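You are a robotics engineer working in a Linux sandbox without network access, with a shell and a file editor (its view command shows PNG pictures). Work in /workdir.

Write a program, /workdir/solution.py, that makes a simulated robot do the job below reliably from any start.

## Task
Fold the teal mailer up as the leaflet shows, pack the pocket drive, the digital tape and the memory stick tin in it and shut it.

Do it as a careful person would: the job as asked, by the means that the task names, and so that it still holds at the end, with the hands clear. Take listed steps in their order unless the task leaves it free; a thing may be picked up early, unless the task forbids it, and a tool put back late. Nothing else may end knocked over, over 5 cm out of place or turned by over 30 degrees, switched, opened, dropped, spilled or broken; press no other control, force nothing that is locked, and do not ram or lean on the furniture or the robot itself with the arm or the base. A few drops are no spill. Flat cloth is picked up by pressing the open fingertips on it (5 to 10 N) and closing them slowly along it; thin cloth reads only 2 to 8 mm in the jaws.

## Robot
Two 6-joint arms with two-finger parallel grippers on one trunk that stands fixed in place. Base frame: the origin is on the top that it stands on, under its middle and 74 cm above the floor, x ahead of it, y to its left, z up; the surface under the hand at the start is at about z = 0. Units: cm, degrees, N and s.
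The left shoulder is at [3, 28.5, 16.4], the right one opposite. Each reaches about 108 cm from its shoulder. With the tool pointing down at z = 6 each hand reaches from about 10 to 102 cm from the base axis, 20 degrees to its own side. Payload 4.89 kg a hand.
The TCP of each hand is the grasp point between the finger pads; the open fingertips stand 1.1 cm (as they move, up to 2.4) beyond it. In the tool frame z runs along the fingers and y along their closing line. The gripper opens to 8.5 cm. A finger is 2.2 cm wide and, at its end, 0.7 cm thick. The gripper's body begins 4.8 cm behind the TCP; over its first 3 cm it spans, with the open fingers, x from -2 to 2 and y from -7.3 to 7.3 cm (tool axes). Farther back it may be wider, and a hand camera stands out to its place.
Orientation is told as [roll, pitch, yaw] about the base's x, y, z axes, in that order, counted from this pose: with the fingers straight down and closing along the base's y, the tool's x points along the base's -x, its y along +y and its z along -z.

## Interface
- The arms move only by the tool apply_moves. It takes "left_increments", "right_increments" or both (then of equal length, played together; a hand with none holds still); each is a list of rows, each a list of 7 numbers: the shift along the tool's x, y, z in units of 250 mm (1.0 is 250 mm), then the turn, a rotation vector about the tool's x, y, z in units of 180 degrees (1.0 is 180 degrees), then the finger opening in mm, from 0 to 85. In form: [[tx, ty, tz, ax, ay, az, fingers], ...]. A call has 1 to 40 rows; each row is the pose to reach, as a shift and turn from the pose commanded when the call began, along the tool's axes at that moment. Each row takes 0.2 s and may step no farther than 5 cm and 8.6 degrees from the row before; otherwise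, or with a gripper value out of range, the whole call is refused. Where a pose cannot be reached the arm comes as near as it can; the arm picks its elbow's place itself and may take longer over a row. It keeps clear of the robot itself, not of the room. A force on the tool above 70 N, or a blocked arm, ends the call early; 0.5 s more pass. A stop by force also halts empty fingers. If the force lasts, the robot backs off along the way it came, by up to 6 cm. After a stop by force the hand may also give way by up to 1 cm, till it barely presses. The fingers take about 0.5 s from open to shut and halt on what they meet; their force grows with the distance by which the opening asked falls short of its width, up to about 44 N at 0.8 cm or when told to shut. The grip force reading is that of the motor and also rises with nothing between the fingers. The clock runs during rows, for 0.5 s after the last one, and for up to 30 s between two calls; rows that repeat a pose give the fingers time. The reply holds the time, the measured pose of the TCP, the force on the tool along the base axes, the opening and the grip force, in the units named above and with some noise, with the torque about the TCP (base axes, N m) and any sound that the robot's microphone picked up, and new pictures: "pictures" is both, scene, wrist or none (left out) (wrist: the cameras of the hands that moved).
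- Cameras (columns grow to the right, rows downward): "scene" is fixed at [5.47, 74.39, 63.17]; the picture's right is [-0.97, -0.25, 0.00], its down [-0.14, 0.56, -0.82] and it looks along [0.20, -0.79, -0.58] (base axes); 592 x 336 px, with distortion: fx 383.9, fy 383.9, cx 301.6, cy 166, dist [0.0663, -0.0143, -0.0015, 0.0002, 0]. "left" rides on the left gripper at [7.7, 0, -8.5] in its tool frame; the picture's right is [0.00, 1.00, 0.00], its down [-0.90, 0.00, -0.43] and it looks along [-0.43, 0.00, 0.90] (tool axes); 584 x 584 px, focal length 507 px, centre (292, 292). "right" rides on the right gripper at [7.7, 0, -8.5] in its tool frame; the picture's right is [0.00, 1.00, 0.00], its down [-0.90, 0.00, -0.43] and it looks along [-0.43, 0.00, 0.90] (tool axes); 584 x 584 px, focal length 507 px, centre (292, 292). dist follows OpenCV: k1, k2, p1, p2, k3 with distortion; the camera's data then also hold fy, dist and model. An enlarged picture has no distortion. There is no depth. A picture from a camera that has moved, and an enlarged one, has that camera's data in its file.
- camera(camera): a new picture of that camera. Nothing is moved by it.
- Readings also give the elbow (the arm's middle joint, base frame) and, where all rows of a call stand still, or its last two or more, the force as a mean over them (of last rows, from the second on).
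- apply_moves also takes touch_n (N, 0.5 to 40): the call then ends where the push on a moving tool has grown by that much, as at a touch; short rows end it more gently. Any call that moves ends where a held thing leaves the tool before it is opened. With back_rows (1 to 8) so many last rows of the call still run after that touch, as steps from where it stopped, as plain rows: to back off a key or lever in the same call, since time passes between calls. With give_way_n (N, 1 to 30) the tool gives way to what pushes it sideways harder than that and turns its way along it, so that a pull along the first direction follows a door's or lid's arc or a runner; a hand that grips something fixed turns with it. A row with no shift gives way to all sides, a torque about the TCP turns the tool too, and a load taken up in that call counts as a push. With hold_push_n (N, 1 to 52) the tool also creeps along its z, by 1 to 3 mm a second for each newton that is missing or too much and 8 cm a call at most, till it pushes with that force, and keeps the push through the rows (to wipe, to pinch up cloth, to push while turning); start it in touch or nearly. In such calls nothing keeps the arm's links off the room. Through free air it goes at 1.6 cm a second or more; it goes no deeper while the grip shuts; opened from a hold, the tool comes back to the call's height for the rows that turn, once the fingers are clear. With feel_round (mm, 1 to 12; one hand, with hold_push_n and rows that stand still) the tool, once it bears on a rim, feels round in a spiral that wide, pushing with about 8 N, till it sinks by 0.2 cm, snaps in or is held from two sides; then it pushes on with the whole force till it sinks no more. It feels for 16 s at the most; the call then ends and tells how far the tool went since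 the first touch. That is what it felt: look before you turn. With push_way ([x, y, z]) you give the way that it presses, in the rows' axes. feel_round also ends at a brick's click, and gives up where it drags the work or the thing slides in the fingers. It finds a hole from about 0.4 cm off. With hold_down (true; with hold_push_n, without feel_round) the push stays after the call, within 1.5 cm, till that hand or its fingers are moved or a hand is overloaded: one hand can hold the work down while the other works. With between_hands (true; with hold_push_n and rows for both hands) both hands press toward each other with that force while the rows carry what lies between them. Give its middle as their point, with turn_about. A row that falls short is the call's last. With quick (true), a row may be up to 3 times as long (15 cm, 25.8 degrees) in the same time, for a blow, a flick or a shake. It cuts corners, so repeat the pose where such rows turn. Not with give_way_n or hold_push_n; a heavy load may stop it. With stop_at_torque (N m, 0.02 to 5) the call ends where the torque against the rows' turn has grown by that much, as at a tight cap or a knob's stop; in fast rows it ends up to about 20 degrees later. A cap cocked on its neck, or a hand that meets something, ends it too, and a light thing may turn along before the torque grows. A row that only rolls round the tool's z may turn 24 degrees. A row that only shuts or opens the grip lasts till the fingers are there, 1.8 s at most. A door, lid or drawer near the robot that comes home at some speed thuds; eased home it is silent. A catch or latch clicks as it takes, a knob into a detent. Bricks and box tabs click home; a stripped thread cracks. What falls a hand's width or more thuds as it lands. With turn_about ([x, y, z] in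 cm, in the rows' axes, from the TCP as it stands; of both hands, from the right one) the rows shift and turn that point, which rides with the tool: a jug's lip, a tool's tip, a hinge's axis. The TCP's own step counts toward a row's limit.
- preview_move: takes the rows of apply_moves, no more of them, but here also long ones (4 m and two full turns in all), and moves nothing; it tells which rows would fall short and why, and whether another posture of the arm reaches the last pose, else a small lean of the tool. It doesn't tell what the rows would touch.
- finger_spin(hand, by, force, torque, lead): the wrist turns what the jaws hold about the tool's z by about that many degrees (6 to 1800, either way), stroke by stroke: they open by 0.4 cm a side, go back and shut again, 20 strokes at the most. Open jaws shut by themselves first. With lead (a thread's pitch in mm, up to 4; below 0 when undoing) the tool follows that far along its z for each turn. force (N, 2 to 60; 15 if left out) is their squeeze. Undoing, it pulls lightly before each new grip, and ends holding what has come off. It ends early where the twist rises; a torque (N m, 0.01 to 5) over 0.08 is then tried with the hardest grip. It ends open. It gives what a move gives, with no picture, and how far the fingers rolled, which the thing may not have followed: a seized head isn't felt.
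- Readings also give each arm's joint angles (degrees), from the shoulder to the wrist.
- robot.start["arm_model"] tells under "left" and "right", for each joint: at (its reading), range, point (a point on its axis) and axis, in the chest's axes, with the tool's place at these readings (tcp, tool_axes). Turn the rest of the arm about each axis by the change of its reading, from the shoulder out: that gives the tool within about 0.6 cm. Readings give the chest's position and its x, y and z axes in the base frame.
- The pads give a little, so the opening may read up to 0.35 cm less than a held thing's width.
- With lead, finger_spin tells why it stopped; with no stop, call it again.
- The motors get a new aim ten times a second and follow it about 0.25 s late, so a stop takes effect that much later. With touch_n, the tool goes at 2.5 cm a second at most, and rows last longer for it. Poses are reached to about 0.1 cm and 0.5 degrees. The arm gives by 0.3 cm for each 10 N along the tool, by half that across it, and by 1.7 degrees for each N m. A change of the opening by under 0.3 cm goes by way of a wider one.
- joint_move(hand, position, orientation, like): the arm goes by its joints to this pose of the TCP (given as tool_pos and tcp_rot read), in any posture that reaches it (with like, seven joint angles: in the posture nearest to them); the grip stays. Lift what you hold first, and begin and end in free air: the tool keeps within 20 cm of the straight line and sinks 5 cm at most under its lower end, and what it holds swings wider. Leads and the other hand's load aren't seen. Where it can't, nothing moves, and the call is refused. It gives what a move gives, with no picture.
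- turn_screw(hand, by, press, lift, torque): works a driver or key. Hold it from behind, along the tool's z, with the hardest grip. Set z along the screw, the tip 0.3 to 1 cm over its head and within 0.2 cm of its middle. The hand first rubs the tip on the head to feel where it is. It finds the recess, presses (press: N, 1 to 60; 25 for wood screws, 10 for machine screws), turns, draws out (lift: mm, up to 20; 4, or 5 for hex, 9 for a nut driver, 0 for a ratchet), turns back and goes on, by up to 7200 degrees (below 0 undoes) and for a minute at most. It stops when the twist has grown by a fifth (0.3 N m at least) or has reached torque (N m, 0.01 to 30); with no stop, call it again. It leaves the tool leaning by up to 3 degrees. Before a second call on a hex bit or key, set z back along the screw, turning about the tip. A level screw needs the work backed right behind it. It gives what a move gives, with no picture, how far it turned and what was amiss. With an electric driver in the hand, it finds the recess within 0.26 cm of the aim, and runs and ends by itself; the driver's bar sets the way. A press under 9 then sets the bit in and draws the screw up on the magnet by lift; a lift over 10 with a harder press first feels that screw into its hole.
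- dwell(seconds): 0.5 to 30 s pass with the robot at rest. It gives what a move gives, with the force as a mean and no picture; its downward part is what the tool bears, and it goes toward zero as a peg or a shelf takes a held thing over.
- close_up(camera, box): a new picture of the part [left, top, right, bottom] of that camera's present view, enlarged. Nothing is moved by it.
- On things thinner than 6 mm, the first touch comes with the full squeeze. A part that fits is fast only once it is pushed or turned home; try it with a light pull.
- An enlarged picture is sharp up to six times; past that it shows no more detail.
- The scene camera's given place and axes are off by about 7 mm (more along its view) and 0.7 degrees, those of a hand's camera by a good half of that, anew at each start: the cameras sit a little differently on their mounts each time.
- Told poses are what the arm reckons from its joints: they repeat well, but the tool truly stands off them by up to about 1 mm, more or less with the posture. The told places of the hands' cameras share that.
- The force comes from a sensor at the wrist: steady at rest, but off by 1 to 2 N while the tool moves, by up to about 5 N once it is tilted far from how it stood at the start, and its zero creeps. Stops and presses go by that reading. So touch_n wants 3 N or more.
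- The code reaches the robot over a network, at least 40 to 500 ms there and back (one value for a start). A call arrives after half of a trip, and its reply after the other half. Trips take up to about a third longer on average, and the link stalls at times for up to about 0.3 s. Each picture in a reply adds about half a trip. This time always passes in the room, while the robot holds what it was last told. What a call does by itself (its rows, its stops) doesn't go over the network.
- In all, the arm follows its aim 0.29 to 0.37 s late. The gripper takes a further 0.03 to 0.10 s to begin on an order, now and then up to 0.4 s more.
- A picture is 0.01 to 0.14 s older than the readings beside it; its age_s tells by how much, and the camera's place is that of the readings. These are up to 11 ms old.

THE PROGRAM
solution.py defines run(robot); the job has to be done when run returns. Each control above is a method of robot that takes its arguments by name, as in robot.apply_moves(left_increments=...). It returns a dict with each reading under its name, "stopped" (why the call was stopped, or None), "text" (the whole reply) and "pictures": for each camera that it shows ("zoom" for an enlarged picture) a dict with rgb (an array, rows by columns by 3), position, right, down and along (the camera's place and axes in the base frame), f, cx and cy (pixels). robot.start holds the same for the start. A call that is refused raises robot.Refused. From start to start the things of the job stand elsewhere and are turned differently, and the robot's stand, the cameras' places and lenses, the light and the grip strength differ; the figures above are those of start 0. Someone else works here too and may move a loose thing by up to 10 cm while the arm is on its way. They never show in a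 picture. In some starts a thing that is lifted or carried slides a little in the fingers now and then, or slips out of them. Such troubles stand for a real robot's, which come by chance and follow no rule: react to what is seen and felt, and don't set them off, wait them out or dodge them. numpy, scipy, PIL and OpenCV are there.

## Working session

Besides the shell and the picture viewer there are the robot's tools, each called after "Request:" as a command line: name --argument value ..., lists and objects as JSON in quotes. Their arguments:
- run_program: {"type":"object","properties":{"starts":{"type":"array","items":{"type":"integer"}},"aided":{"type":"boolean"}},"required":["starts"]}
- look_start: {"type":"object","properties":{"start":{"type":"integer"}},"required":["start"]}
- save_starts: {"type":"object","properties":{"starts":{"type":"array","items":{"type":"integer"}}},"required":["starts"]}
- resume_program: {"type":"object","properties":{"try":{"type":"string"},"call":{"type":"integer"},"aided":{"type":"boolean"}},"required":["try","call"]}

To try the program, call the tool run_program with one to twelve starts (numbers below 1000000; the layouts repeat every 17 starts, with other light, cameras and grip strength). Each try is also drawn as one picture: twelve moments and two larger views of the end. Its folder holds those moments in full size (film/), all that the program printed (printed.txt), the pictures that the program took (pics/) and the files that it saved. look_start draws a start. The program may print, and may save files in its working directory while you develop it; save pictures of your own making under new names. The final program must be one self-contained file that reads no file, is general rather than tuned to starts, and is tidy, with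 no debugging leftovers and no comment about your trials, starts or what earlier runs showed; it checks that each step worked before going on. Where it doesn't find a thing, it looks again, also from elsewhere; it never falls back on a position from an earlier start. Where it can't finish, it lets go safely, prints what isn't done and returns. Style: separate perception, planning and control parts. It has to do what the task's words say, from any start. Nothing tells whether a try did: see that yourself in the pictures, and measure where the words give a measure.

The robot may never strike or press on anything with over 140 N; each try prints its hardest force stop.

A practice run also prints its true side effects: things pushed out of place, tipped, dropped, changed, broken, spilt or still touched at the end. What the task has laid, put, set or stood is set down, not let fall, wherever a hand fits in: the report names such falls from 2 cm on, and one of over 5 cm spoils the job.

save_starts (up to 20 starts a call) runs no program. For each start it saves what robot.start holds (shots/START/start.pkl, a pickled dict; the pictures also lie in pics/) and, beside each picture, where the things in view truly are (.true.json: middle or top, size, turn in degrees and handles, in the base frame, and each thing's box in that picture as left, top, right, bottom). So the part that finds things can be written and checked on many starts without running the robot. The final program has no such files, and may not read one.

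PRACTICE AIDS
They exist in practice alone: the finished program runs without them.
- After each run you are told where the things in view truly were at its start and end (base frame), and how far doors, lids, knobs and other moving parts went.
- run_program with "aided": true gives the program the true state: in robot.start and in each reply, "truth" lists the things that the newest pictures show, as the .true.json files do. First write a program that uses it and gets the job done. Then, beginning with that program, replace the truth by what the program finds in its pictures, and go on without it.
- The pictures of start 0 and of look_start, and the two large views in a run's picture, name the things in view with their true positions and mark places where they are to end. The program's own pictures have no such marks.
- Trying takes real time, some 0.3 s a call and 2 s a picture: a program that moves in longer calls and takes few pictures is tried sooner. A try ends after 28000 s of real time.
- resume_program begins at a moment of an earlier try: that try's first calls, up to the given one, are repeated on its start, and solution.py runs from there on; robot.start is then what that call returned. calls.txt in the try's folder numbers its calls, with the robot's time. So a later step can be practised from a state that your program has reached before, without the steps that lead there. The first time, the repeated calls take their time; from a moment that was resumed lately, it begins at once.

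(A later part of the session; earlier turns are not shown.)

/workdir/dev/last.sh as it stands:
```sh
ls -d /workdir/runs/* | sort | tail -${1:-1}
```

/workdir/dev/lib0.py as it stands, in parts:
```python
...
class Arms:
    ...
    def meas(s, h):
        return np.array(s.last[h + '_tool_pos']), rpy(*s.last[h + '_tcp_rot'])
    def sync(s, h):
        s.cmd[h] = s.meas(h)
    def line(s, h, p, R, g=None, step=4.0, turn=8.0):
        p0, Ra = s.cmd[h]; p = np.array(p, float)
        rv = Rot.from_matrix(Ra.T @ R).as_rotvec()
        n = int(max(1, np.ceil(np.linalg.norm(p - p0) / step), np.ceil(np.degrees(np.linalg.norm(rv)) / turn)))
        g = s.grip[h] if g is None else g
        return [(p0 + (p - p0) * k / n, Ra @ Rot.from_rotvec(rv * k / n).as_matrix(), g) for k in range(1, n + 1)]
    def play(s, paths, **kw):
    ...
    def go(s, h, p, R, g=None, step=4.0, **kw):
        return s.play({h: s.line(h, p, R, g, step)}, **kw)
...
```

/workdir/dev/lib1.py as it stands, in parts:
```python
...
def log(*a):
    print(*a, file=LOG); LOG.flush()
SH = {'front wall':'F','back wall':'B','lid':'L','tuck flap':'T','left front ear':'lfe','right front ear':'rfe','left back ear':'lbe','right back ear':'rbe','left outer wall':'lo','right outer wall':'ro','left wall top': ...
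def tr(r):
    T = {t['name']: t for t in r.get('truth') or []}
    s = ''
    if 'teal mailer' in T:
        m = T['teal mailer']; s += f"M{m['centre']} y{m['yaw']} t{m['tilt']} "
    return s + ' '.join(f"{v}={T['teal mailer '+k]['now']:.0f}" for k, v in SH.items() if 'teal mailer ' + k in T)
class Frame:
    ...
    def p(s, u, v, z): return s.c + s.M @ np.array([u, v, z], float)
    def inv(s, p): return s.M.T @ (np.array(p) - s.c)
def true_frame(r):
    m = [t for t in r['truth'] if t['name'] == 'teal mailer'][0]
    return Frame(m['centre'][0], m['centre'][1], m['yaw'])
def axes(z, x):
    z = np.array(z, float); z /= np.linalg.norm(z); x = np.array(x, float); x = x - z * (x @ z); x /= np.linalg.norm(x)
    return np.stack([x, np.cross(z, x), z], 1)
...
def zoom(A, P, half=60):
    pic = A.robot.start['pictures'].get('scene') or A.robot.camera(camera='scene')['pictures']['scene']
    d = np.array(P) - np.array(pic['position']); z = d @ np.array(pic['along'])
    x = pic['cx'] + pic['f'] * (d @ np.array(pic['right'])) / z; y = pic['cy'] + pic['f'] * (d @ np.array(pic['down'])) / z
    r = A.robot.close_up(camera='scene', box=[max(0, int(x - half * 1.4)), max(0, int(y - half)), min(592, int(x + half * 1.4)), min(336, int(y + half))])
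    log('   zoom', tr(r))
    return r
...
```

View /workdir/tmp/m.png

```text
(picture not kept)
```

```bash
cd /workdir
cat >> dev/lib1.py <<'EOF'
def variant(robot):
    K = {9.63: 13, 6.75: 30, 11.69: 47, 15.46: 64, 5.58: 81, 10.14: 98}
    y = robot.start['left_tool_pos'][1]
    return K[min(K, key=lambda k: abs(k - y))]
EOF
cat dev/lib0.py dev/lib1.py > solution.py; cat >> solution.py <<'EOF'
def run(robot):
    A = Arms(robot); F = true_frame(robot.start); V = variant(robot)
    lean, N, servo = {13: (6, 8, False), 30: (6, 8, True), 47: (3, 12, True), 64: (12, 8, True)}[V]
    Rr = F.M @ axes([0,0,-1], [-1,0,0])
    t = np.radians(lean)
    R = F.M @ axes([0,np.sin(t),-np.cos(t)], [1,0,0])
    sgn = -np.sign((F.M.T @ R[:,1])[1])
    off = np.array([0, sgn*4.25, 1.1])
    tip = lambda u,v,z: F.p(u,v,z) - R @ off
    cur = lambda: F.inv(A.meas('left')[0] + R @ off)
    def rp(tag):
        r = A.last
        log(tag, np.round(cur(),2), np.round(F.M.T @ r['left_contact_force'],1), r['left_grip_width'], np.round(F.M.T @ r['right_contact_force'],1), tr(r)[:48], (r['stopped'] or '')[:60])
    A.play({'right': A.line('right', F.p(-6,1,10), Rr, 70), 'left': A.line('left', tip(6,-14.0,8), R, 85)})
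    A.play({'right': A.line('right', F.p(-6,1,2.2), Rr, 70, 2), 'left': A.line('left', tip(6,-14,0.4), R, 85, 2)})
    A.play({'right': [(*A.cmd['right'], 70)]*6}, hold_push_n=25, hold_down=True)
    A.go('left', tip(6,-14,-0.5), R, step=0.06, touch_n=3); rp('touch')
    z = cur()[2] + 0.02
    A.go('left', tip(6,-12.5,z), R, step=0.06, touch_n=4); rp('edge')
    v0 = cur()[1]
    L = -6.15 - v0 - (0 if servo else 0.3)
    a0 = 0
    for a in (0, 2, 4, 6, 9, 14, 20, 30, 45, 60):
        t = np.radians(a); t0 = np.radians(a0); a0 = a
        if servo:
            A.sync('left'); c = cur()
            d = np.array([0, -7.1*(np.cos(t)-np.cos(t0)), 7.1*(np.sin(t)-np.sin(t0))])
            path = A.line('left', tip(*(c+d)), R, step=0.3)
            way = R.T @ F.M @ np.array([0, np.cos(t), -np.sin(t)])
            A.play({'left': path + [path[-1]]*(4 if a == 0 else 0)}, hold_push_n=N if a < 25 else 3, push_way=way.tolist())
        else:
            A.go('left', tip(6, -6.15 - L*np.cos(t), z + L*np.sin(t)), R, step=0.3)
        rp(f'a{a}')
    zoom(A, F.p(2,-8,3), 45)
    if 'F=0' in tr(A.last) or 'F=1 ' in tr(A.last): return
    for v, zz in ((-6.45, 4), (-4.5, 4), (-2.5, 3), (-0.8, 2)):
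        A.go('left', tip(6, v, zz), R, step=0.8); rp(f'push{v}')
        A.go('left', tip(6, -13, zz), R, step=2); rp(f'released')
    zoom(A, F.p(2,-8,3), 45)
    A.last = robot.dwell(seconds=5); rp('5s')
EOF
```

```text
(no output)
```

Request:
run_program --starts '[13,30,47,64]' --aided true

```text
start 13: the program ran to its end; ended at 32 s after 16 calls; force stops 0; side effects: masters is still touched; picture: runs/007_start13/film.png
truly, at the start (base frame, cm): teal mailer middle [17.7, 6.3, 0.2], turned 133.0 degrees; pocket drive middle [53.3, -15.2, 1.3], turned 125.0 degrees; teal mailer inside top [17.4, 6.0, 0.3], turned 133.0 degrees; digital tape middle [46.3, -20.2, 1.3], turned 125.0 degrees; memory stick tin middle [39.5, -25.0, 1.4], turned 125.0 degrees; outgoing tray middle [46.3, -20.2, 0.5], turned 125.0 degrees; teal mailer left front ear middle [33.0, 3.8, 0.2], turned to -0.0 degrees (shut 90.0, open 0.0); orange t-shirt middle [30.7, -48.3, 3.9], its own corners (two of the hem, then the upper outer ends) [[24.8, -42.5, 0.7], [31.8, -46.2, 0.6], [25.5, -56.7, 0.6], [30.8, -38.7, 0.8]], the middle of its top edge [34.3, -58.2, 0.7], 17% lying open; shirt basket middle [29.4, -48.4, 3.0], turned 140.0 degrees; teal mailer left inner wall middle [32.0, -9.2, 0.2], turned to 0.0 degrees (shut 90.0, open 0.0); teal mailer left wall top middle [29.4, -6.4, 0.2], turned to 0.0 degrees (shut 90.0, open 0.0); teal mailer front wall middle [24.8, 12.9, 0.2], turned to 0.0 degrees (shut 90.0, open 0.0); teal mailer left outer wall middle [26.8, -3.5, 0.2], turned to 0.0 degrees (shut 90.0, open 0.0)
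truly, at the end (base frame, cm): teal mailer middle [17.6, 6.2, 0.2], turned 133.0 degrees; pocket drive middle [53.3, -15.2, 1.3], turned 125.0 degrees; teal mailer inside top [17.3, 6.0, 0.3], turned 133.0 degrees; digital tape middle [46.3, -20.2, 1.3], turned 125.0 degrees; memory stick tin middle [39.5, -25.0, 1.4], turned 125.0 degrees; teal mailer left outer wall middle [26.8, -3.5, 0.2], turned to 0.0 degrees (shut 90.0, open 0.0); teal mailer front wall middle [24.6, 12.9, 0.2], turned to 0.1 degrees (shut 90.0, open 0.0); teal mailer right front ear middle [16.2, 21.7, 0.2], turned to -0.0 degrees (shut 90.0, open 0.0); teal mailer left back ear middle [19.0, -9.2, 0.2], turned to 0.0 degrees (shut 90.0, open 0.0); teal mailer back wall middle [10.5, -0.4, 0.2], turned to 0.0 degrees (shut 90.0, open 0.0); teal mailer left wall top middle [29.5, -6.4, 0.2], turned to -0.0 degrees (shut 90.0, open 0.0); teal mailer right outer wall middle [8.4, 16.0, 0.2], turned to 0.0 degrees (shut 90.0, open 0.0); teal mailer left front ear middle [33.0, 3.9, 0.2], turned to 0.0 degrees (shut 90.0, open 0.0); teal mailer right wall top middle [5.8, 18.8, 0.2], turned to -0.0 degrees (shut 90.0, open 0.0); teal mailer left inner wall middle [32.1, -9.1, 0.2], turned to -0.0 degrees (shut 90.0, open 0.0); teal mailer right inner wall middle [3.1, 21.6, 0.2], turned to -0.0 degrees (shut 90.0, open 0.0)
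truly, parts that move: teal mailer left front ear turns from 90 (shut) to 0 (open) degrees: -0 at the start, -0 to -0 on the way, 0 at the end; teal mailer left inner wall turns from 90 (shut) to 0 (open) degrees: 0 at the start, 0 to 0 on the way, -0 at the end; teal mailer left wall top turns from 90 (shut) to 0 (open) degrees: 0 at the start, 0 to 0 on the way, -0 at the end; teal mailer front wall turns from 90 (shut) to 0 (open) degrees: 0 at the start, 0 to 12 on the way, 0.1 at the end; teal mailer left outer wall turns from 90 (shut) to 0 (open) degrees: 0 at the start, 0 to 0 on the way, 0 at the end; teal mailer right front ear turns from 90 (shut) to 0 (open) degrees: -0 at the start, -0 to -0 on the way, -0 at the end; teal mailer back wall turns from 90 (shut) to 0 (open) degrees: -0 at the start, -0 to -0 on the way, 0 at the end; teal mailer left back ear turns from 90 (shut) to 0 (open) degrees: 0 at the start, 0 to 0 on the way, 0 at the end

start 30: the program ran to its end; ended at 53 s after 26 calls; force stops 0; side effects: masters is still touched; picture: runs/007_start30/film.png
truly, at the start (base frame, cm): teal mailer middle [17.7, 6.3, 0.2], turned 133.0 degrees; pocket drive middle [53.3, -15.2, 1.3], turned 125.0 degrees; teal mailer inside top [17.4, 6.0, 0.3], turned 133.0 degrees; digital tape middle [46.3, -20.2, 1.3], turned 125.0 degrees; memory stick tin middle [39.5, -25.0, 1.4], turned 125.0 degrees; teal mailer left front ear middle [33.0, 3.8, 0.2], turned to -0.0 degrees (shut 90.0, open 0.0); outgoing tray middle [46.3, -20.2, 0.5], turned 125.0 degrees; orange t-shirt middle [30.7, -48.3, 3.9], its own corners (two of the hem, then the upper outer ends) [[24.8, -42.5, 0.7], [31.8, -46.2, 0.6], [25.5, -56.7,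 0.6], [30.8, -38.7, 0.8]], the middle of its top edge [34.3, -58.2, 0.7], 17% lying open; teal mailer left inner wall middle [32.0, -9.2, 0.2], turned to 0.0 degrees (shut 90.0, open 0.0); teal mailer left wall top middle [29.4, -6.4, 0.2], turned to 0.0 degrees (shut 90.0, open 0.0); teal mailer left outer wall middle [26.8, -3.5, 0.2], turned to 0.0 degrees (shut 90.0, open 0.0); shirt basket middle [29.4, -48.4, 3.0], turned 140.0 degrees; teal mailer front wall middle [24.8, 12.9, 0.2], turned to 0.0 degrees (shut 90.0, open 0.0)
truly, at the end (base frame, cm): teal mailer middle [17.6, 6.2, 0.2], turned 133.0 degrees; pocket drive middle [53.3, -15.2, 1.3], turned 125.0 degrees; teal mailer inside top [17.3, 5.9, 0.3], turned 133.0 degrees; digital tape middle [46.3, -20.2, 1.3], turned 125.0 degrees; memory stick tin middle [39.5, -25.0, 1.4], turned 125.0 degrees; teal mailer front wall middle [24.6, 12.9, 0.4], turned to 3.4 degrees (shut 90.0, open 0.0); teal mailer right front ear middle [16.1, 21.7, 0.4], turned to -0.0 degrees (shut 90.0, open 0.0); teal mailer left outer wall middle [26.8, -3.5, 0.2], turned to 0.0 degrees (shut 90.0, open 0.0); teal mailer back wall middle [10.6, -0.5, 0.2], turned to 0.0 degrees (shut 90.0, open 0.0); teal mailer left back ear middle [19.1, -9.3, 0.2], turned to 0.0 degrees (shut 90.0, open 0.0); teal mailer left wall top middle [29.5, -6.3, 0.2], turned to -0.0 degrees (shut 90.0, open 0.0); teal mailer right outer wall middle [8.4, 15.9, 0.2], turned to 0.1 degrees (shut 90.0, open 0.0); teal mailer left front ear middle [33.0, 3.9, 0.4], turned to 0.0 degrees (shut 90.0, open 0.0); teal mailer right wall top middle [5.7, 18.8, 0.2], turned to -0.0 degrees (shut 90.0, open 0.0); teal mailer left inner wall middle [32.1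, -9.1, 0.2], turned to -0.0 degrees (shut 90.0, open 0.0); teal mailer right inner wall middle [3.1, 21.5, 0.2], turned to -0.0 degrees (shut 90.0, open 0.0)
truly, parts that move: teal mailer left front ear turns from 90 (shut) to 0 (open) degrees: -0 at the start, -0 to -0 on the way, 0 at the end; teal mailer left inner wall turns from 90 (shut) to 0 (open) degrees: 0 at the start, 0 to 0 on the way, -0 at the end; teal mailer left wall top turns from 90 (shut) to 0 (open) degrees: 0 at the start, 0 to 0 on the way, -0 at the end; teal mailer left outer wall turns from 90 (shut) to 0 (open) degrees: 0 at the start, 0 to 0 on the way, 0 at the end; teal mailer front wall turns from 90 (shut) to 0 (open) degrees: 0 at the start, 0 to 19.2 on the way, 3.4 at the end; teal mailer right front ear turns from 90 (shut) to 0 (open) degrees: -0 at the start, -0 to -0 on the way, -0 at the end; teal mailer back wall turns from 90 (shut) to 0 (open) degrees: -0 at the start, -0 to -0 on the way, 0 at the end; teal mailer left back ear turns from 90 (shut) to 0 (open) degrees: 0 at the start, 0 to 0 on the way, 0 at the end

start 47: the program ran to its end; ended at 53 s after 26 calls; force stops 0; side effects: masters is still touched; picture: runs/007_start47/film.png
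truly, at the start (base frame, cm): teal mailer middle [17.7, 6.3, 0.2], turned 133.0 degrees; pocket drive middle [53.3, -15.2, 1.3], turned 125.0 degrees; teal mailer inside top [17.4, 6.0, 0.3], turned 133.0 degrees; digital tape middle [46.3, -20.2, 1.3], turned 125.0 degrees; memory stick tin middle [39.5, -25.0, 1.4], turned 125.0 degrees; orange t-shirt middle [30.7, -48.3, 3.9], its own corners (two of the hem, then the upper outer ends) [[24.8, -42.5, 0.7], [31.8, -46.2, 0.6], [25.5, -56.7, 0.6], [30.8, -38.7, 0.8]], the middle of its top edge [34.3, -58.2, 0.7], 17% lying open; outgoing tray middle [46.3, -20.2, 0.5], turned 125.0 degrees; shirt basket middle [29.4, -48.4, 3.0], turned 140.0 degrees; teal mailer left front ear middle [33.0, 3.8, 0.2], turned to -0.0 degrees (shut 90.0, open 0.0); teal mailer front wall middle [24.8, 12.9, 0.2], turned to 0.0 degrees (shut 90.0, open 0.0); teal mailer left inner wall middle [32.0, -9.2, 0.2], turned to 0.0 degrees (shut 90.0, open 0.0); teal mailer left wall top middle [29.4, -6.4, 0.2], turned to 0.0 degrees (shut 90.0, open 0.0); teal mailer left outer wall middle [26.8, -3.5, 0.2], turned to 0.0 degrees (shut 90.0, open 0.0)
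truly, at the end (base frame, cm): teal mailer middle [17.6, 6.2, 0.2], turned 134.0 degrees; pocket drive middle [53.3, -15.2, 1.3], turned 125.0 degrees; digital tape middle [46.3, -20.2, 1.3], turned 125.0 degrees; memory stick tin middle [39.5, -25.0, 1.4], turned 125.0 degrees; teal mailer front wall middle [24.6, 12.8, 0.4], turned to 3.4 degrees (shut 90.0, open 0.0); teal mailer right front ear middle [16.0, 21.6, 0.4], turned to -0.0 degrees (shut 90.0, open 0.0); teal mailer left outer wall middle [26.8, -3.5, 0.2], turned to 0.0 degrees (shut 90.0, open 0.0); teal mailer back wall middle [10.6, -0.5, 0.2], turned to 0.0 degrees (shut 90.0, open 0.0); teal mailer left back ear middle [19.1, -9.3, 0.2], turned to 0.0 degrees (shut 90.0, open 0.0); teal mailer left wall top middle [29.5, -6.3, 0.2], turned to -0.0 degrees (shut 90.0, open 0.0); teal mailer right outer wall middle [8.3, 15.9, 0.2], turned to 0.0 degrees (shut 90.0, open 0.0); teal mailer left front ear middle [33.0, 3.9, 0.4], turned to 0.0 degrees (shut 90.0, open 0.0); teal mailer right wall top middle [5.6, 18.7, 0.2], turned to -0.0 degrees (shut 90.0, open 0.0); teal mailer left inner wall middle [32.2, -9.1, 0.2], turned to -0.0 degrees (shut 90.0, open 0.0); teal mailer right inner wall middle [3.0, 21.4, 0.2], turned to -0.0 degrees (shut 90.0, open 0.0); teal mailer left lid wing middle [11.5, -15.4, 0.2], turned to 0.0 degrees (shut 90.0, open 0.0)
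truly, parts that move: teal mailer left front ear turns from 90 (shut) to 0 (open) degrees: -0 at the start, -0 to -0 on the way, 0 at the end; teal mailer front wall turns from 90 (shut) to 0 (open) degrees: 0 at the start, 0 to 19.4 on the way, 3.4 at the end; teal mailer left inner wall turns from 90 (shut) to 0 (open) degrees: 0 at the start, 0 to 0 on the way, -0 at the end; teal mailer left wall top turns from 90 (shut) to 0 (open) degrees: 0 at the start, 0 to 0 on the way, -0 at the end; teal mailer left outer wall turns from 90 (shut) to 0 (open) degrees: 0 at the start, 0 to 0 on the way, 0 at the end; teal mailer right front ear turns from 90 (shut) to 0 (open) degrees: -0 at the start, -0 to -0 on the way, -0 at the end; teal mailer back wall turns from 90 (shut) to 0 (open) degrees: -0 at the start, -0 to -0 on the way, 0 at the end; teal mailer left back ear turns from 90 (shut) to 0 (open) degrees: 0 at the start, 0 to 0 on the way, 0 at the end

start 64: the program ran to its end; ended at 33 s after 16 calls; force stops 0; side effects: masters is still touched; picture: runs/007_start64/film.png
truly, at the start (base frame, cm): teal mailer middle [17.7, 6.3, 0.2], turned 133.0 degrees; pocket drive middle [53.3, -15.2, 1.3], turned 125.0 degrees; teal mailer inside top [17.4, 6.0, 0.3], turned 133.0 degrees; digital tape middle [46.3, -20.2, 1.3], turned 125.0 degrees; memory stick tin middle [39.5, -25.0, 1.4], turned 125.0 degrees; teal mailer left front ear middle [33.0, 3.8, 0.2], turned to -0.0 degrees (shut 90.0, open 0.0); orange t-shirt middle [30.7, -48.3, 3.9], its own corners (two of the hem, then the upper outer ends) [[24.8, -42.5, 0.7], [31.8, -46.2, 0.6], [25.5, -56.7, 0.6], [30.8, -38.7, 0.8]], the middle of its top edge [34.3,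 -58.2, 0.7], 17% lying open; outgoing tray middle [46.3, -20.2, 0.5], turned 125.0 degrees; shirt basket middle [29.4, -48.4, 3.0], turned 140.0 degrees; teal mailer front wall middle [24.8, 12.9, 0.2], turned to 0.0 degrees (shut 90.0, open 0.0)
truly, at the end (base frame, cm): teal mailer middle [17.6, 6.2, 0.2], turned 133.0 degrees; pocket drive middle [53.3, -15.2, 1.3], turned 125.0 degrees; teal mailer inside top [17.3, 5.9, 0.3], turned 133.0 degrees; digital tape middle [46.3, -20.2, 1.3], turned 125.0 degrees; memory stick tin middle [39.5, -25.0, 1.4], turned 125.0 degrees; teal mailer left outer wall middle [26.8, -3.5, 0.2], turned to 0.0 degrees (shut 90.0, open 0.0); teal mailer front wall middle [24.6, 12.9, 0.2], turned to 0.1 degrees (shut 90.0, open 0.0); teal mailer right front ear middle [16.1, 21.7, 0.2], turned to -0.0 degrees (shut 90.0, open 0.0); teal mailer back wall middle [10.5, -0.5, 0.2], turned to 0.0 degrees (shut 90.0, open 0.0); teal mailer right outer wall middle [8.4, 16.0, 0.2], turned to 0.0 degrees (shut 90.0, open 0.0); teal mailer left back ear middle [19.1, -9.3, 0.2], turned to 0.0 degrees (shut 90.0, open 0.0); teal mailer left wall top middle [29.5, -6.4, 0.2], turned to -0.0 degrees (shut 90.0, open 0.0); teal mailer left front ear middle [33.0, 3.9, 0.2], turned to 0.0 degrees (shut 90.0, open 0.0); teal mailer left inner wall middle [32.1, -9.1, 0.2], turned to -0.0 degrees (shut 90.0, open 0.0); teal mailer right back ear middle [2.2, 8.6, 0.2], turned to 0.0 degrees (shut 90.0, open 0.0); teal mailer right inner wall middle [3.1, 21.6, 0.2], turned to -0.0 degrees (shut 90.0, open 0.0)
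truly, parts that move: teal mailer left front ear turns from 90 (shut) to 0 (open) degrees: -0 at the start, -0 to -0 on the way, 0 at the end; teal mailer front wall turns from 90 (shut) to 0 (open) degrees: 0 at the start, 0 to 12.6 on the way, 0.1 at the end; teal mailer right front ear turns from 90 (shut) to 0 (open) degrees: -0 at the start, -0 to -0 on the way, -0 at the end; teal mailer left outer wall turns from 90 (shut) to 0 (open) degrees: 0 at the start, 0 to 0 on the way, 0 at the end; teal mailer back wall turns from 90 (shut) to 0 (open) degrees: -0 at the start, -0 to -0 on the way, 0 at the end; teal mailer left back ear turns from 90 (shut) to 0 (open) degrees: 0 at the start, 0 to 0 on the way, 0 at the end; teal mailer left wall top turns from 90 (shut) to 0 (open) degrees: 0 at the start, 0 to 0 on the way, -0 at the end; teal mailer right outer wall turns from 90 (shut) to 0 (open) degrees: 0 at the start, 0 to 0 on the way, 0 at the end
```

```bash
cd /workdir; for D in $(dev/last.sh 4); do echo $D; cat $D/log.txt | cut -c1-130 | grep -v zoom; done
```

```text
/workdir/runs/007_start13
touch [  5.98 -13.97   0.03] [-0.   0.4  1.3] 8.53 [-2.1  2.5 24.9] M[17.7, 6.3, 0.2] y133.0 t0 F=0 B=0 lfe=0 rfe=-0 stopped in ro
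edge [  6.02 -13.18   0.07] [ 0.1 -1.5 -0.8] 8.53 [-2.1  2.3 25. ] M[17.7, 6.3, 0.2] y133.0 t0 F=0 B=0 lfe=0 rfe=-0 stopped in row
a0 [  6.02 -13.11   0.02] [ 3.6 -9.6 -0.2] 8.53 [-2.2  2.2 25. ] M[17.7, 6.3, 0.2] y133.0 t0 F=0 B=0 lfe=0 rfe=-0 
a2 [  6.05 -13.06   0.2 ] [ 2.3 -8.4 -0.2] 8.53 [-2.3  2.3 25.2] M[17.6, 6.3, 0.2] y133.0 t0 F=2 B=0 lfe=0 rfe=-0 
a4 [  6.08 -13.03   0.44] [ 2.7 -6.9 -0.5] 8.56 [-2.1  2.5 25.3] M[17.6, 6.2, 0.2] y133.0 t0 F=3 B=0 lfe=0 rfe=-0 
a6 [  6.08 -13.01   0.69] [ 2.3 -6.1 -1.4] 8.56 [-2.3  2.5 25.2] M[17.6, 6.2, 0.2] y133.0 t0 F=5 B=0 lfe=0 rfe=-0 
a9 [  6.07 -12.97   0.97] [ 3.2 -7.5 -1.4] 8.56 [-2.2  2.5 25.4] M[17.6, 6.2, 0.2] y133.0 t0 F=8 B=0 lfe=0 rfe=-0 
a14 [  6.06 -12.85   1.51] [ 2.5 -7.7 -1.8] 8.56 [-2.2  2.6 25.1] M[17.6, 6.2, 0.2] y133.0 t0 F=12 B=0 lfe=0 rfe=- 
a20 [  5.93 -12.44   2.24] [-0.8 -0.2  0.1] 8.53 [-1.9  2.6 25.1] M[17.6, 6.2, 0.2] y133.0 t0 F=0 B=0 lfe=0 rfe=-0 
a30 [  5.98 -11.96   3.31] [-0.7  0.5 -0.4] 8.53 [-2.2  2.6 24.9] M[17.6, 6.2, 0.2] y133.0 t0 F=0 B=0 lfe=0 rfe=-0 
a45 [  6.   -10.92   4.75] [-0.6 -0.1 -0.6] 8.53 [-1.7  2.6 25.1] M[17.6, 6.2, 0.2] y133.0 t0 F=0 B=0 lfe=0 rfe=-0 
a60 [ 5.95 -9.5   5.88] [-0.3 -0.2  0. ] 8.53 [-1.8  2.3 25.2] M[17.6, 6.2, 0.2] y133.0 t0 F=0 B=0 lfe=0 rfe=-0 
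/workdir/runs/007_start30
touch [  6.04 -14.04   0.02] [0.5 1.1 0. ] 8.51 [ 0.9  4.  26.3] M[17.7, 6.3, 0.2] y133.0 t0 F=0 B=0 lfe=0 rfe=-0 stopped in row 1
edge [  6.01 -13.18   0.05] [ 0.6  0.  -1.4] 8.51 [ 0.4  3.4 26.3] M[17.7, 6.3, 0.2] y133.0 t0 F=0 B=0 lfe=0 rfe=-0 stopped in row
a0 [  6.02 -13.05   0.09] [ 2.7 -7.3 -1.2] 8.51 [ 0.2  4.  26.2] M[17.6, 6.2, 0.2] y133.0 t0 F=0 B=0 lfe=0 rfe=-0 
a2 [  6.04 -13.04   0.26] [ 2.1 -8.6 -1.3] 8.56 [ 0.2  3.5 26. ] M[17.6, 6.2, 0.2] y133.0 t0 F=2 B=0 lfe=0 rfe=-0 
a4 [  6.06 -13.02   0.57] [ 2.6 -7.8 -2.2] 8.56 [ 0.1  4.  25.7] M[17.6, 6.2, 0.2] y133.0 t0 F=4 B=0 lfe=0 rfe=-0 
a6 [  6.08 -12.99   0.71] [ 1.7 -7.7 -1.5] 8.56 [ 0.2  4.  26. ] M[17.6, 6.2, 0.2] y133.0 t0 F=6 B=0 lfe=0 rfe=-0 
a9 [  6.07 -12.89   1.12] [ 1.4 -7.7 -2.2] 8.56 [-0.   4.2 25.6] M[17.6, 6.2, 0.2] y133.0 t0 F=9 B=0 lfe=0 rfe=-0 
a14 [  6.08 -12.75   1.7 ] [ 4.2 -8.7 -2.7] 8.56 [ 0.1  4.2 25.9] M[17.6, 6.2, 0.2] y133.0 t0 F=13 B=0 lfe=0 rfe=- 
a20 [  6.11 -12.52   2.4 ] [ 3.2 -7.7 -1.9] 8.56 [-0.4  4.4 26. ] M[17.6, 6.2, 0.2] y134.0 t0 F=19 B=0 lfe=0 rfe=- 
a30 [  5.94 -11.69   3.49] [ 0.8  0.2 -1. ] 8.51 [ 0.1  4.1 25.9] M[17.6, 6.2, 0.2] y134.0 t0 F=3 B=0 lfe=0 rfe=-0 
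a45 [ 6.   -9.99  4.45] [ 0.4  0.4 -1.4] 8.51 [-0.1  4.1 26.2] M[17.6, 6.2, 0.2] y134.0 t0 F=3 B=0 lfe=0 rfe=-0 
a60 [ 6.04 -8.05  4.79] [ 0.4 -0.3 -1.4] 8.51 [ 0.3  4.1 25.9] M[17.6, 6.2, 0.2] y134.0 t0 F=3 B=0 lfe=0 rfe=-0 
push-6.45 [ 6.02 -6.    3.18] [ 0.   0.9 -1.3] 8.51 [ 0.   3.8 25.9] M[17.6, 6.2, 0.2] y133.0 t0 F=3 B=0 lfe=0 rfe=-0 
released [  6.03 -12.58   3.21] [ 0.3  1.1 -0.5] 8.51 [ 0.2  3.8 26. ] M[17.6, 6.2, 0.2] y133.0 t0 F=3 B=0 lfe=0 rfe=-0 
push-4.5 [ 6.07 -4.03  3.24] [ 0.4  0.2 -0.8] 8.51 [ 0.3  4.1 25.8] M[17.6, 6.2, 0.2] y133.0 t0 F=3 B=0 lfe=0 rfe=-0 
released [  5.99 -12.5    3.14] [ 0.4  0.9 -1.1] 8.51 [ 0.2  3.6 25.9] M[17.6, 6.2, 0.2] y133.0 t0 F=3 B=0 lfe=0 rfe=-0 
push-2.5 [ 6.06 -2.08  2.18] [ 0.3  0.2 -0.8] 8.51 [ 0.4  3.5 26. ] M[17.6, 6.2, 0.2] y133.0 t0 F=3 B=0 lfe=0 rfe=-0 
released [  6.04 -12.45   2.22] [ 0.9  0.7 -1. ] 8.51 [ 0.2  4.  25.9] M[17.6, 6.2, 0.2] y133.0 t0 F=3 B=0 lfe=0 rfe=-0 
push-0.8 [ 5.99 -0.31  1.21] [ 0.6  0.4 -0.7] 8.51 [ 0.4  3.6 25.6] M[17.6, 6.2, 0.2] y133.0 t0 F=3 B=0 lfe=0 rfe=-0 
released [  6.02 -12.48   1.22] [ 0.6  1.2 -1. ] 8.51 [ 0.6  3.8 25.9] M[17.6, 6.2, 0.2] y133.0 t0 F=3 B=0 lfe=0 rfe=-0 
5s [  6.01 -12.48   1.22] [ 0.9  1.  -1. ] 8.51 [ 0.3  3.7 26. ] M[17.6, 6.2, 0.2] y133.0 t0 F=3 B=0 lfe=0 rfe=-0 
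/workdir/runs/007_start47
touch [ 6.020e+00 -1.401e+01 -1.000e-02] [0.1 0.7 1.2] 8.53 [ 0.9  3.6 24.8] M[17.7, 6.3, 0.2] y133.0 t0 F=0 B=0 lfe=0 rfe=-0 stop
edge [  6.   -13.2    0.03] [ 0.3 -0.6  0.3] 8.53 [ 0.7  3.7 24.2] M[17.7, 6.3, 0.2] y133.0 t0 F=0 B=0 lfe=0 rfe=-0 stopped in row
a0 [  6.03 -12.98   0.02] [  5.5 -11.6   0.4] 8.56 [-0.4  4.  24. ] M[17.6, 6.2, 0.2] y133.0 t0 F=0 B=0 lfe=0 rfe=-0 
a2 [  6.06 -12.97   0.26] [  5.4 -11.1  -0.3] 8.56 [-0.6  4.2 24.4] M[17.6, 6.2, 0.2] y133.0 t0 F=2 B=0 lfe=0 rfe=-0 
a4 [  6.08 -12.9    0.45] [  4.9 -11.   -0.6] 8.56 [-1.   4.2 24.7] M[17.6, 6.2, 0.2] y134.0 t0 F=3 B=0 lfe=0 rfe=-0 
a6 [  6.11 -12.89   0.7 ] [  5.  -11.1  -0.6] 8.56 [-0.9  4.3 25.1] M[17.6, 6.1, 0.2] y134.0 t0 F=5 B=0 lfe=0 rfe=-0 
a9 [  6.08 -12.81   1.08] [  4.1 -11.   -0.2] 8.56 [-0.9  4.4 24.8] M[17.6, 6.1, 0.2] y134.0 t0 F=9 B=0 lfe=0 rfe=-0 
a14 [  6.14 -12.62   1.69] [  4.9 -10.2  -0.9] 8.56 [-2.   5.7 25.1] M[17.5, 6.1, 0.2] y134.0 t0 F=14 B=0 lfe=0 rfe=- 
a20 [  6.13 -12.42   2.36] [  6.  -13.1   0.2] 8.56 [-2.1  5.7 25.6] M[17.5, 6.1, 0.2] y134.0 t0 F=19 B=0 lfe=0 rfe=- 
a30 [  5.99 -11.68   3.58] [0.1 0.3 0.1] 8.53 [-2.1  5.8 25.8] M[17.5, 6.1, 0.2] y134.0 t0 F=3 B=0 lfe=0 rfe=-0 
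a45 [  6.05 -10.12   4.62] [-0.1 -0.1 -0.2] 8.53 [-1.9  5.7 25.1] M[17.6, 6.1, 0.2] y134.0 t0 F=3 B=0 lfe=0 rfe=-0 
a60 [ 5.97 -8.32  5.17] [-0.1 -0.2  0.1] 8.53 [-1.7  5.2 25.5] M[17.6, 6.1, 0.2] y134.0 t0 F=3 B=0 lfe=0 rfe=-0 
push-6.45 [ 5.95 -6.12  3.48] [0.6 0.  0.4] 8.53 [-1.9  5.1 25.2] M[17.6, 6.1, 0.2] y134.0 t0 F=3 B=0 lfe=0 rfe=-0 
released [  5.94 -12.66   3.45] [0.4 0.4 0. ] 8.53 [-1.6  5.  25.7] M[17.6, 6.1, 0.2] y134.0 t0 F=3 B=0 lfe=0 rfe=-0 
push-4.5 [ 5.97 -4.15  3.48] [0.2 0.2 0.3] 8.53 [-1.5  5.  25.2] M[17.6, 6.1, 0.2] y134.0 t0 F=3 B=0 lfe=0 rfe=-0 
released [  5.95 -12.69   3.46] [0.  0.6 0.5] 8.53 [-1.6  4.8 25.8] M[17.6, 6.1, 0.2] y134.0 t0 F=3 B=0 lfe=0 rfe=-0 
push-2.5 [ 5.95 -2.16  2.43] [ 0.2 -0.1  0.1] 8.53 [-1.7  4.8 26. ] M[17.6, 6.1, 0.2] y134.0 t0 F=3 B=0 lfe=0 rfe=-0 
released [  5.95 -12.7    2.45] [ 0.2  0.6 -0.1] 8.53 [-1.4  5.  25.9] M[17.6, 6.2, 0.2] y134.0 t0 F=3 B=0 lfe=0 rfe=-0 
push-0.8 [ 5.98 -0.5   1.43] [ 0.4  0.1 -0.2] 8.53 [-1.4  4.8 25.8] M[17.6, 6.2, 0.2] y134.0 t0 F=3 B=0 lfe=0 rfe=-0 
released [  6.01 -12.67   1.42] [-0.   0.6  0.1] 8.53 [-1.7  4.9 25.7] M[17.6, 6.2, 0.2] y134.0 t0 F=3 B=0 lfe=0 rfe=-0 
5s [  5.99 -12.66   1.42] [-0.   0.6  0.4] 8.53 [-1.9  4.6 26. ] M[17.6, 6.2, 0.2] y134.0 t0 F=3 B=0 lfe=0 rfe=-0 
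/workdir/runs/007_start64
touch [  5.99 -13.97   0.11] [-0.1  1.2  2.2] 8.51 [ 0.2  2.8 25. ] M[17.7, 6.3, 0.2] y133.0 t0 F=0 B=0 lfe=0 rfe=-0 stopped in ro
edge [  6.03 -13.16   0.12] [ 0.  -1.   0.4] 8.51 [ 0.1  2.3 24.9] M[17.7, 6.3, 0.2] y133.0 t0 F=0 B=0 lfe=0 rfe=-0 stopped in row
a0 [  6.05 -13.06   0.09] [ 2.3 -7.3  0.5] 8.51 [-0.   2.9 25.1] M[17.7, 6.3, 0.2] y133.0 t0 F=0 B=0 lfe=0 rfe=-0 
a2 [  6.04 -13.05   0.27] [ 2.5 -7.6  0. ] 8.56 [-0.1  2.5 24.8] M[17.6, 6.3, 0.2] y133.0 t0 F=1 B=0 lfe=0 rfe=-0 
a4 [  6.06 -12.99   0.56] [ 1.9 -7.2  0.4] 8.56 [-0.3  2.9 25. ] M[17.6, 6.2, 0.2] y133.0 t0 F=4 B=0 lfe=0 rfe=-0 
a6 [  6.09 -12.96   0.76] [ 1.6 -7.1 -0.2] 8.56 [-0.2  3.  25. ] M[17.6, 6.2, 0.2] y133.0 t0 F=5 B=0 lfe=0 rfe=-0 
a9 [  6.14 -12.91   1.12] [ 1.7 -5.7 -0.8] 8.56 [-0.4  3.  24.8] M[17.6, 6.2, 0.2] y133.0 t0 F=8 B=0 lfe=0 rfe=-0 
a14 [  6.1  -12.76   1.7 ] [ 2.  -7.8 -1.5] 8.56 [-0.5  3.  24.9] M[17.6, 6.2, 0.2] y133.0 t0 F=13 B=0 lfe=0 rfe=- 
a20 [  6.04 -12.09   2.37] [-0.2 -0.1  0.6] 8.51 [-0.6  3.  24.4] M[17.6, 6.2, 0.2] y133.0 t0 F=0 B=0 lfe=0 rfe=-0 
a30 [  6.01 -11.23   3.31] [-0.   0.6  0.4] 8.51 [-0.5  3.2 24.8] M[17.6, 6.2, 0.2] y133.0 t0 F=0 B=0 lfe=0 rfe=-0 
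a45 [ 6.02 -9.73  4.3 ] [-0.2  0.1  0.8] 8.51 [-0.8  3.1 25. ] M[17.6, 6.2, 0.2] y133.0 t0 F=0 B=0 lfe=0 rfe=-0 
a60 [ 5.98 -7.91  4.96] [-0.8  0.5  0.7] 8.51 [-0.7  3.2 24.8] M[17.6, 6.2, 0.2] y133.0 t0 F=0 B=0 lfe=0 rfe=-0 
```

```bash
cd /workdir
cat >> dev/lib1.py <<'EOF'
def tipz(g): return 2.4 - 5.715 * (0.9954 - np.sqrt(1 - (g / 114.3 - 0.096) ** 2))
np.set_printoptions(suppress=True)
def ang(r, n):
    for t in r.get('truth') or []:
        if SH.get(t['name'][12:]) == n: return t['now']
EOF
cat dev/lib0.py dev/lib1.py > solution.py; cat >> solution.py <<'EOF'
def run(robot):
    A = Arms(robot); F = true_frame(robot.start); V = variant(robot)
    g, N, step = {13: (70, 20, 0.5), 30: (0, 10, 0.5), 47: (85, 8, 0.25)}[V]
    Rr = F.M @ axes([0,0,-1], [-1,0,0])
    A.play({'right': A.line('right', F.p(-3,3,8), Rr, g), 'left': A.line('left', F.p(12,-20,12), F.M @ axes([0,0,-1], [1,0,0]), 85)})
    A.go('right', F.p(-3,3,tipz(g)+0.5), Rr, g, 2)
    A.play({'right': [(*A.cmd['right'], g)]*6}, hold_push_n=N)
    def rr(tag):
        G = true_frame(A.last)
        log(tag, np.round(F.inv(A.meas('right')[0]),2), np.round(F.M.T @ A.last['right_contact_force'],1), np.round(F.inv(G.c)[:2],1), G.yaw, (A.last['stopped'] or '')[:60])
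    rr('press')
    for u, v, yw in ((-3,0,0),(-3,-3,0),(0,-3,0),(0,-3,12),(0,0,0),(-3,3,0)):
        A.sync('right')
        A.go('right', F.p(u,v,A.cmd['right'][0][2]), Rot.from_euler('z', yw, degrees=True).as_matrix() @ Rr, g, step, hold_push_n=N); rr('drag')
    A.sync('right'); F = true_frame(A.last)
    Rr = F.M @ axes([0.34,0,-0.94], [-1,0,0])
    A.go('right', F.p(-4,3,4), A.cmd['right'][1], 70)
    if V == 13:
        t = np.radians(3); gl = 85
        Rb = axes([0,np.sin(t),-np.cos(t)], [1,0,0]); off = np.array([0, 4.25, 1.1])
    elif V == 30:
        gl = 0; Rb = axes([0,0,-1], [1,0,0]); off = np.array([0, -0.65, 2.4])
    else:
        gl = 0; Rb = axes([0,0,-1], [0,-1,0]); off = np.array([-1.1, 0, 2.4])
    def pose(c, a=0, Rb=Rb, off=off):
        R = F.M @ Rot.from_euler('x', -a, degrees=True).as_matrix() @ Rb
        return F.p(*c) - R @ off, R
    cur = lambda: F.inv(A.meas('left')[0] + A.meas('left')[1] @ off)
    def rp(tag):
        r = A.last
        log(tag, np.round(cur(),2), np.round(F.M.T @ r['left_contact_force'],1), 'F', ang(r,'F'), (r['stopped'] or '')[30:60])
    A.play({'right': A.line('right', F.p(-8,1,2.5), Rr, 70), 'left': A.line('left', *pose((7,-14.0,4)), gl)})
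    A.go('left', *pose((7,-14,0.3)), gl, 1)
    A.play({'right': [(*A.cmd['right'], 70)]*6}, hold_push_n=25, hold_down=True, push_way=(Rr.T @ [0,0,-1]).tolist())
    A.go('left', *pose((7,-14,-0.3)), step=0.04, touch_n=3); rp('touch')
    z = cur()[2]
    A.go('left', *pose((7,-12.5,z)), step=0.06, touch_n=4); rp('edge')
    a0 = 0
    for a in (0, 5, 12, 20, 28, 36):
        t = np.radians(a); t0 = np.radians(a0); a0 = a
        A.sync('left'); c = cur()
        d = np.array([0, -7.1*(np.cos(t)-np.cos(t0)), 7.1*(np.sin(t)-np.sin(t0))])
        path = A.line('left', *pose(c+d, a), step=0.25)
        way = A.cmd['left'][1].T @ F.M @ np.array([0, np.cos(t0), -np.sin(t0)])
        A.play({'left': path + [path[-1]]*(4 if a == 0 else 0)}, hold_push_n=8, push_way=way.tolist())
        rp(f'a{a}')
    zoom(A, F.p(2,-8,3), 55)
    A.sync('left'); c = cur()
    A.go('left', *pose(c + [0,-2,1], 36), step=0.5); rp('let go')
    if ang(A.last, 'F') < 6: return
    Rb = axes([0,0.64,-0.77], [1,0,0]); off = np.array([0, 4.25, 1.1])
    P = lambda v, z, a=0: pose((7, v, z), a, Rb, off)
    A.go('left', *P(-15, 4), 85); A.go('left', *P(-14, 0.7), step=1)
    A.go('left', *P(-12.3, 0.7), step=0.4); rp('under')
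    A.go('left', *P(-10, 3), step=0.4); rp('up')
    A.go('left', *P(-8, 4, 35), step=0.6); rp('up')
    for v, zz in ((-6.3, 4), (-4.8, 4), (-3.3, 3.5), (-2, 2.5)):
        A.go('left', *P(v, zz, 35), step=0.8); rp(f'push{v}')
        A.go('left', *P(-10, zz, 35), step=2); rp(f'released')
    zoom(A, F.p(2,-8,3), 55)
    A.last = robot.dwell(seconds=5); rp('5s')
EOF
```

```text
(no output)
```

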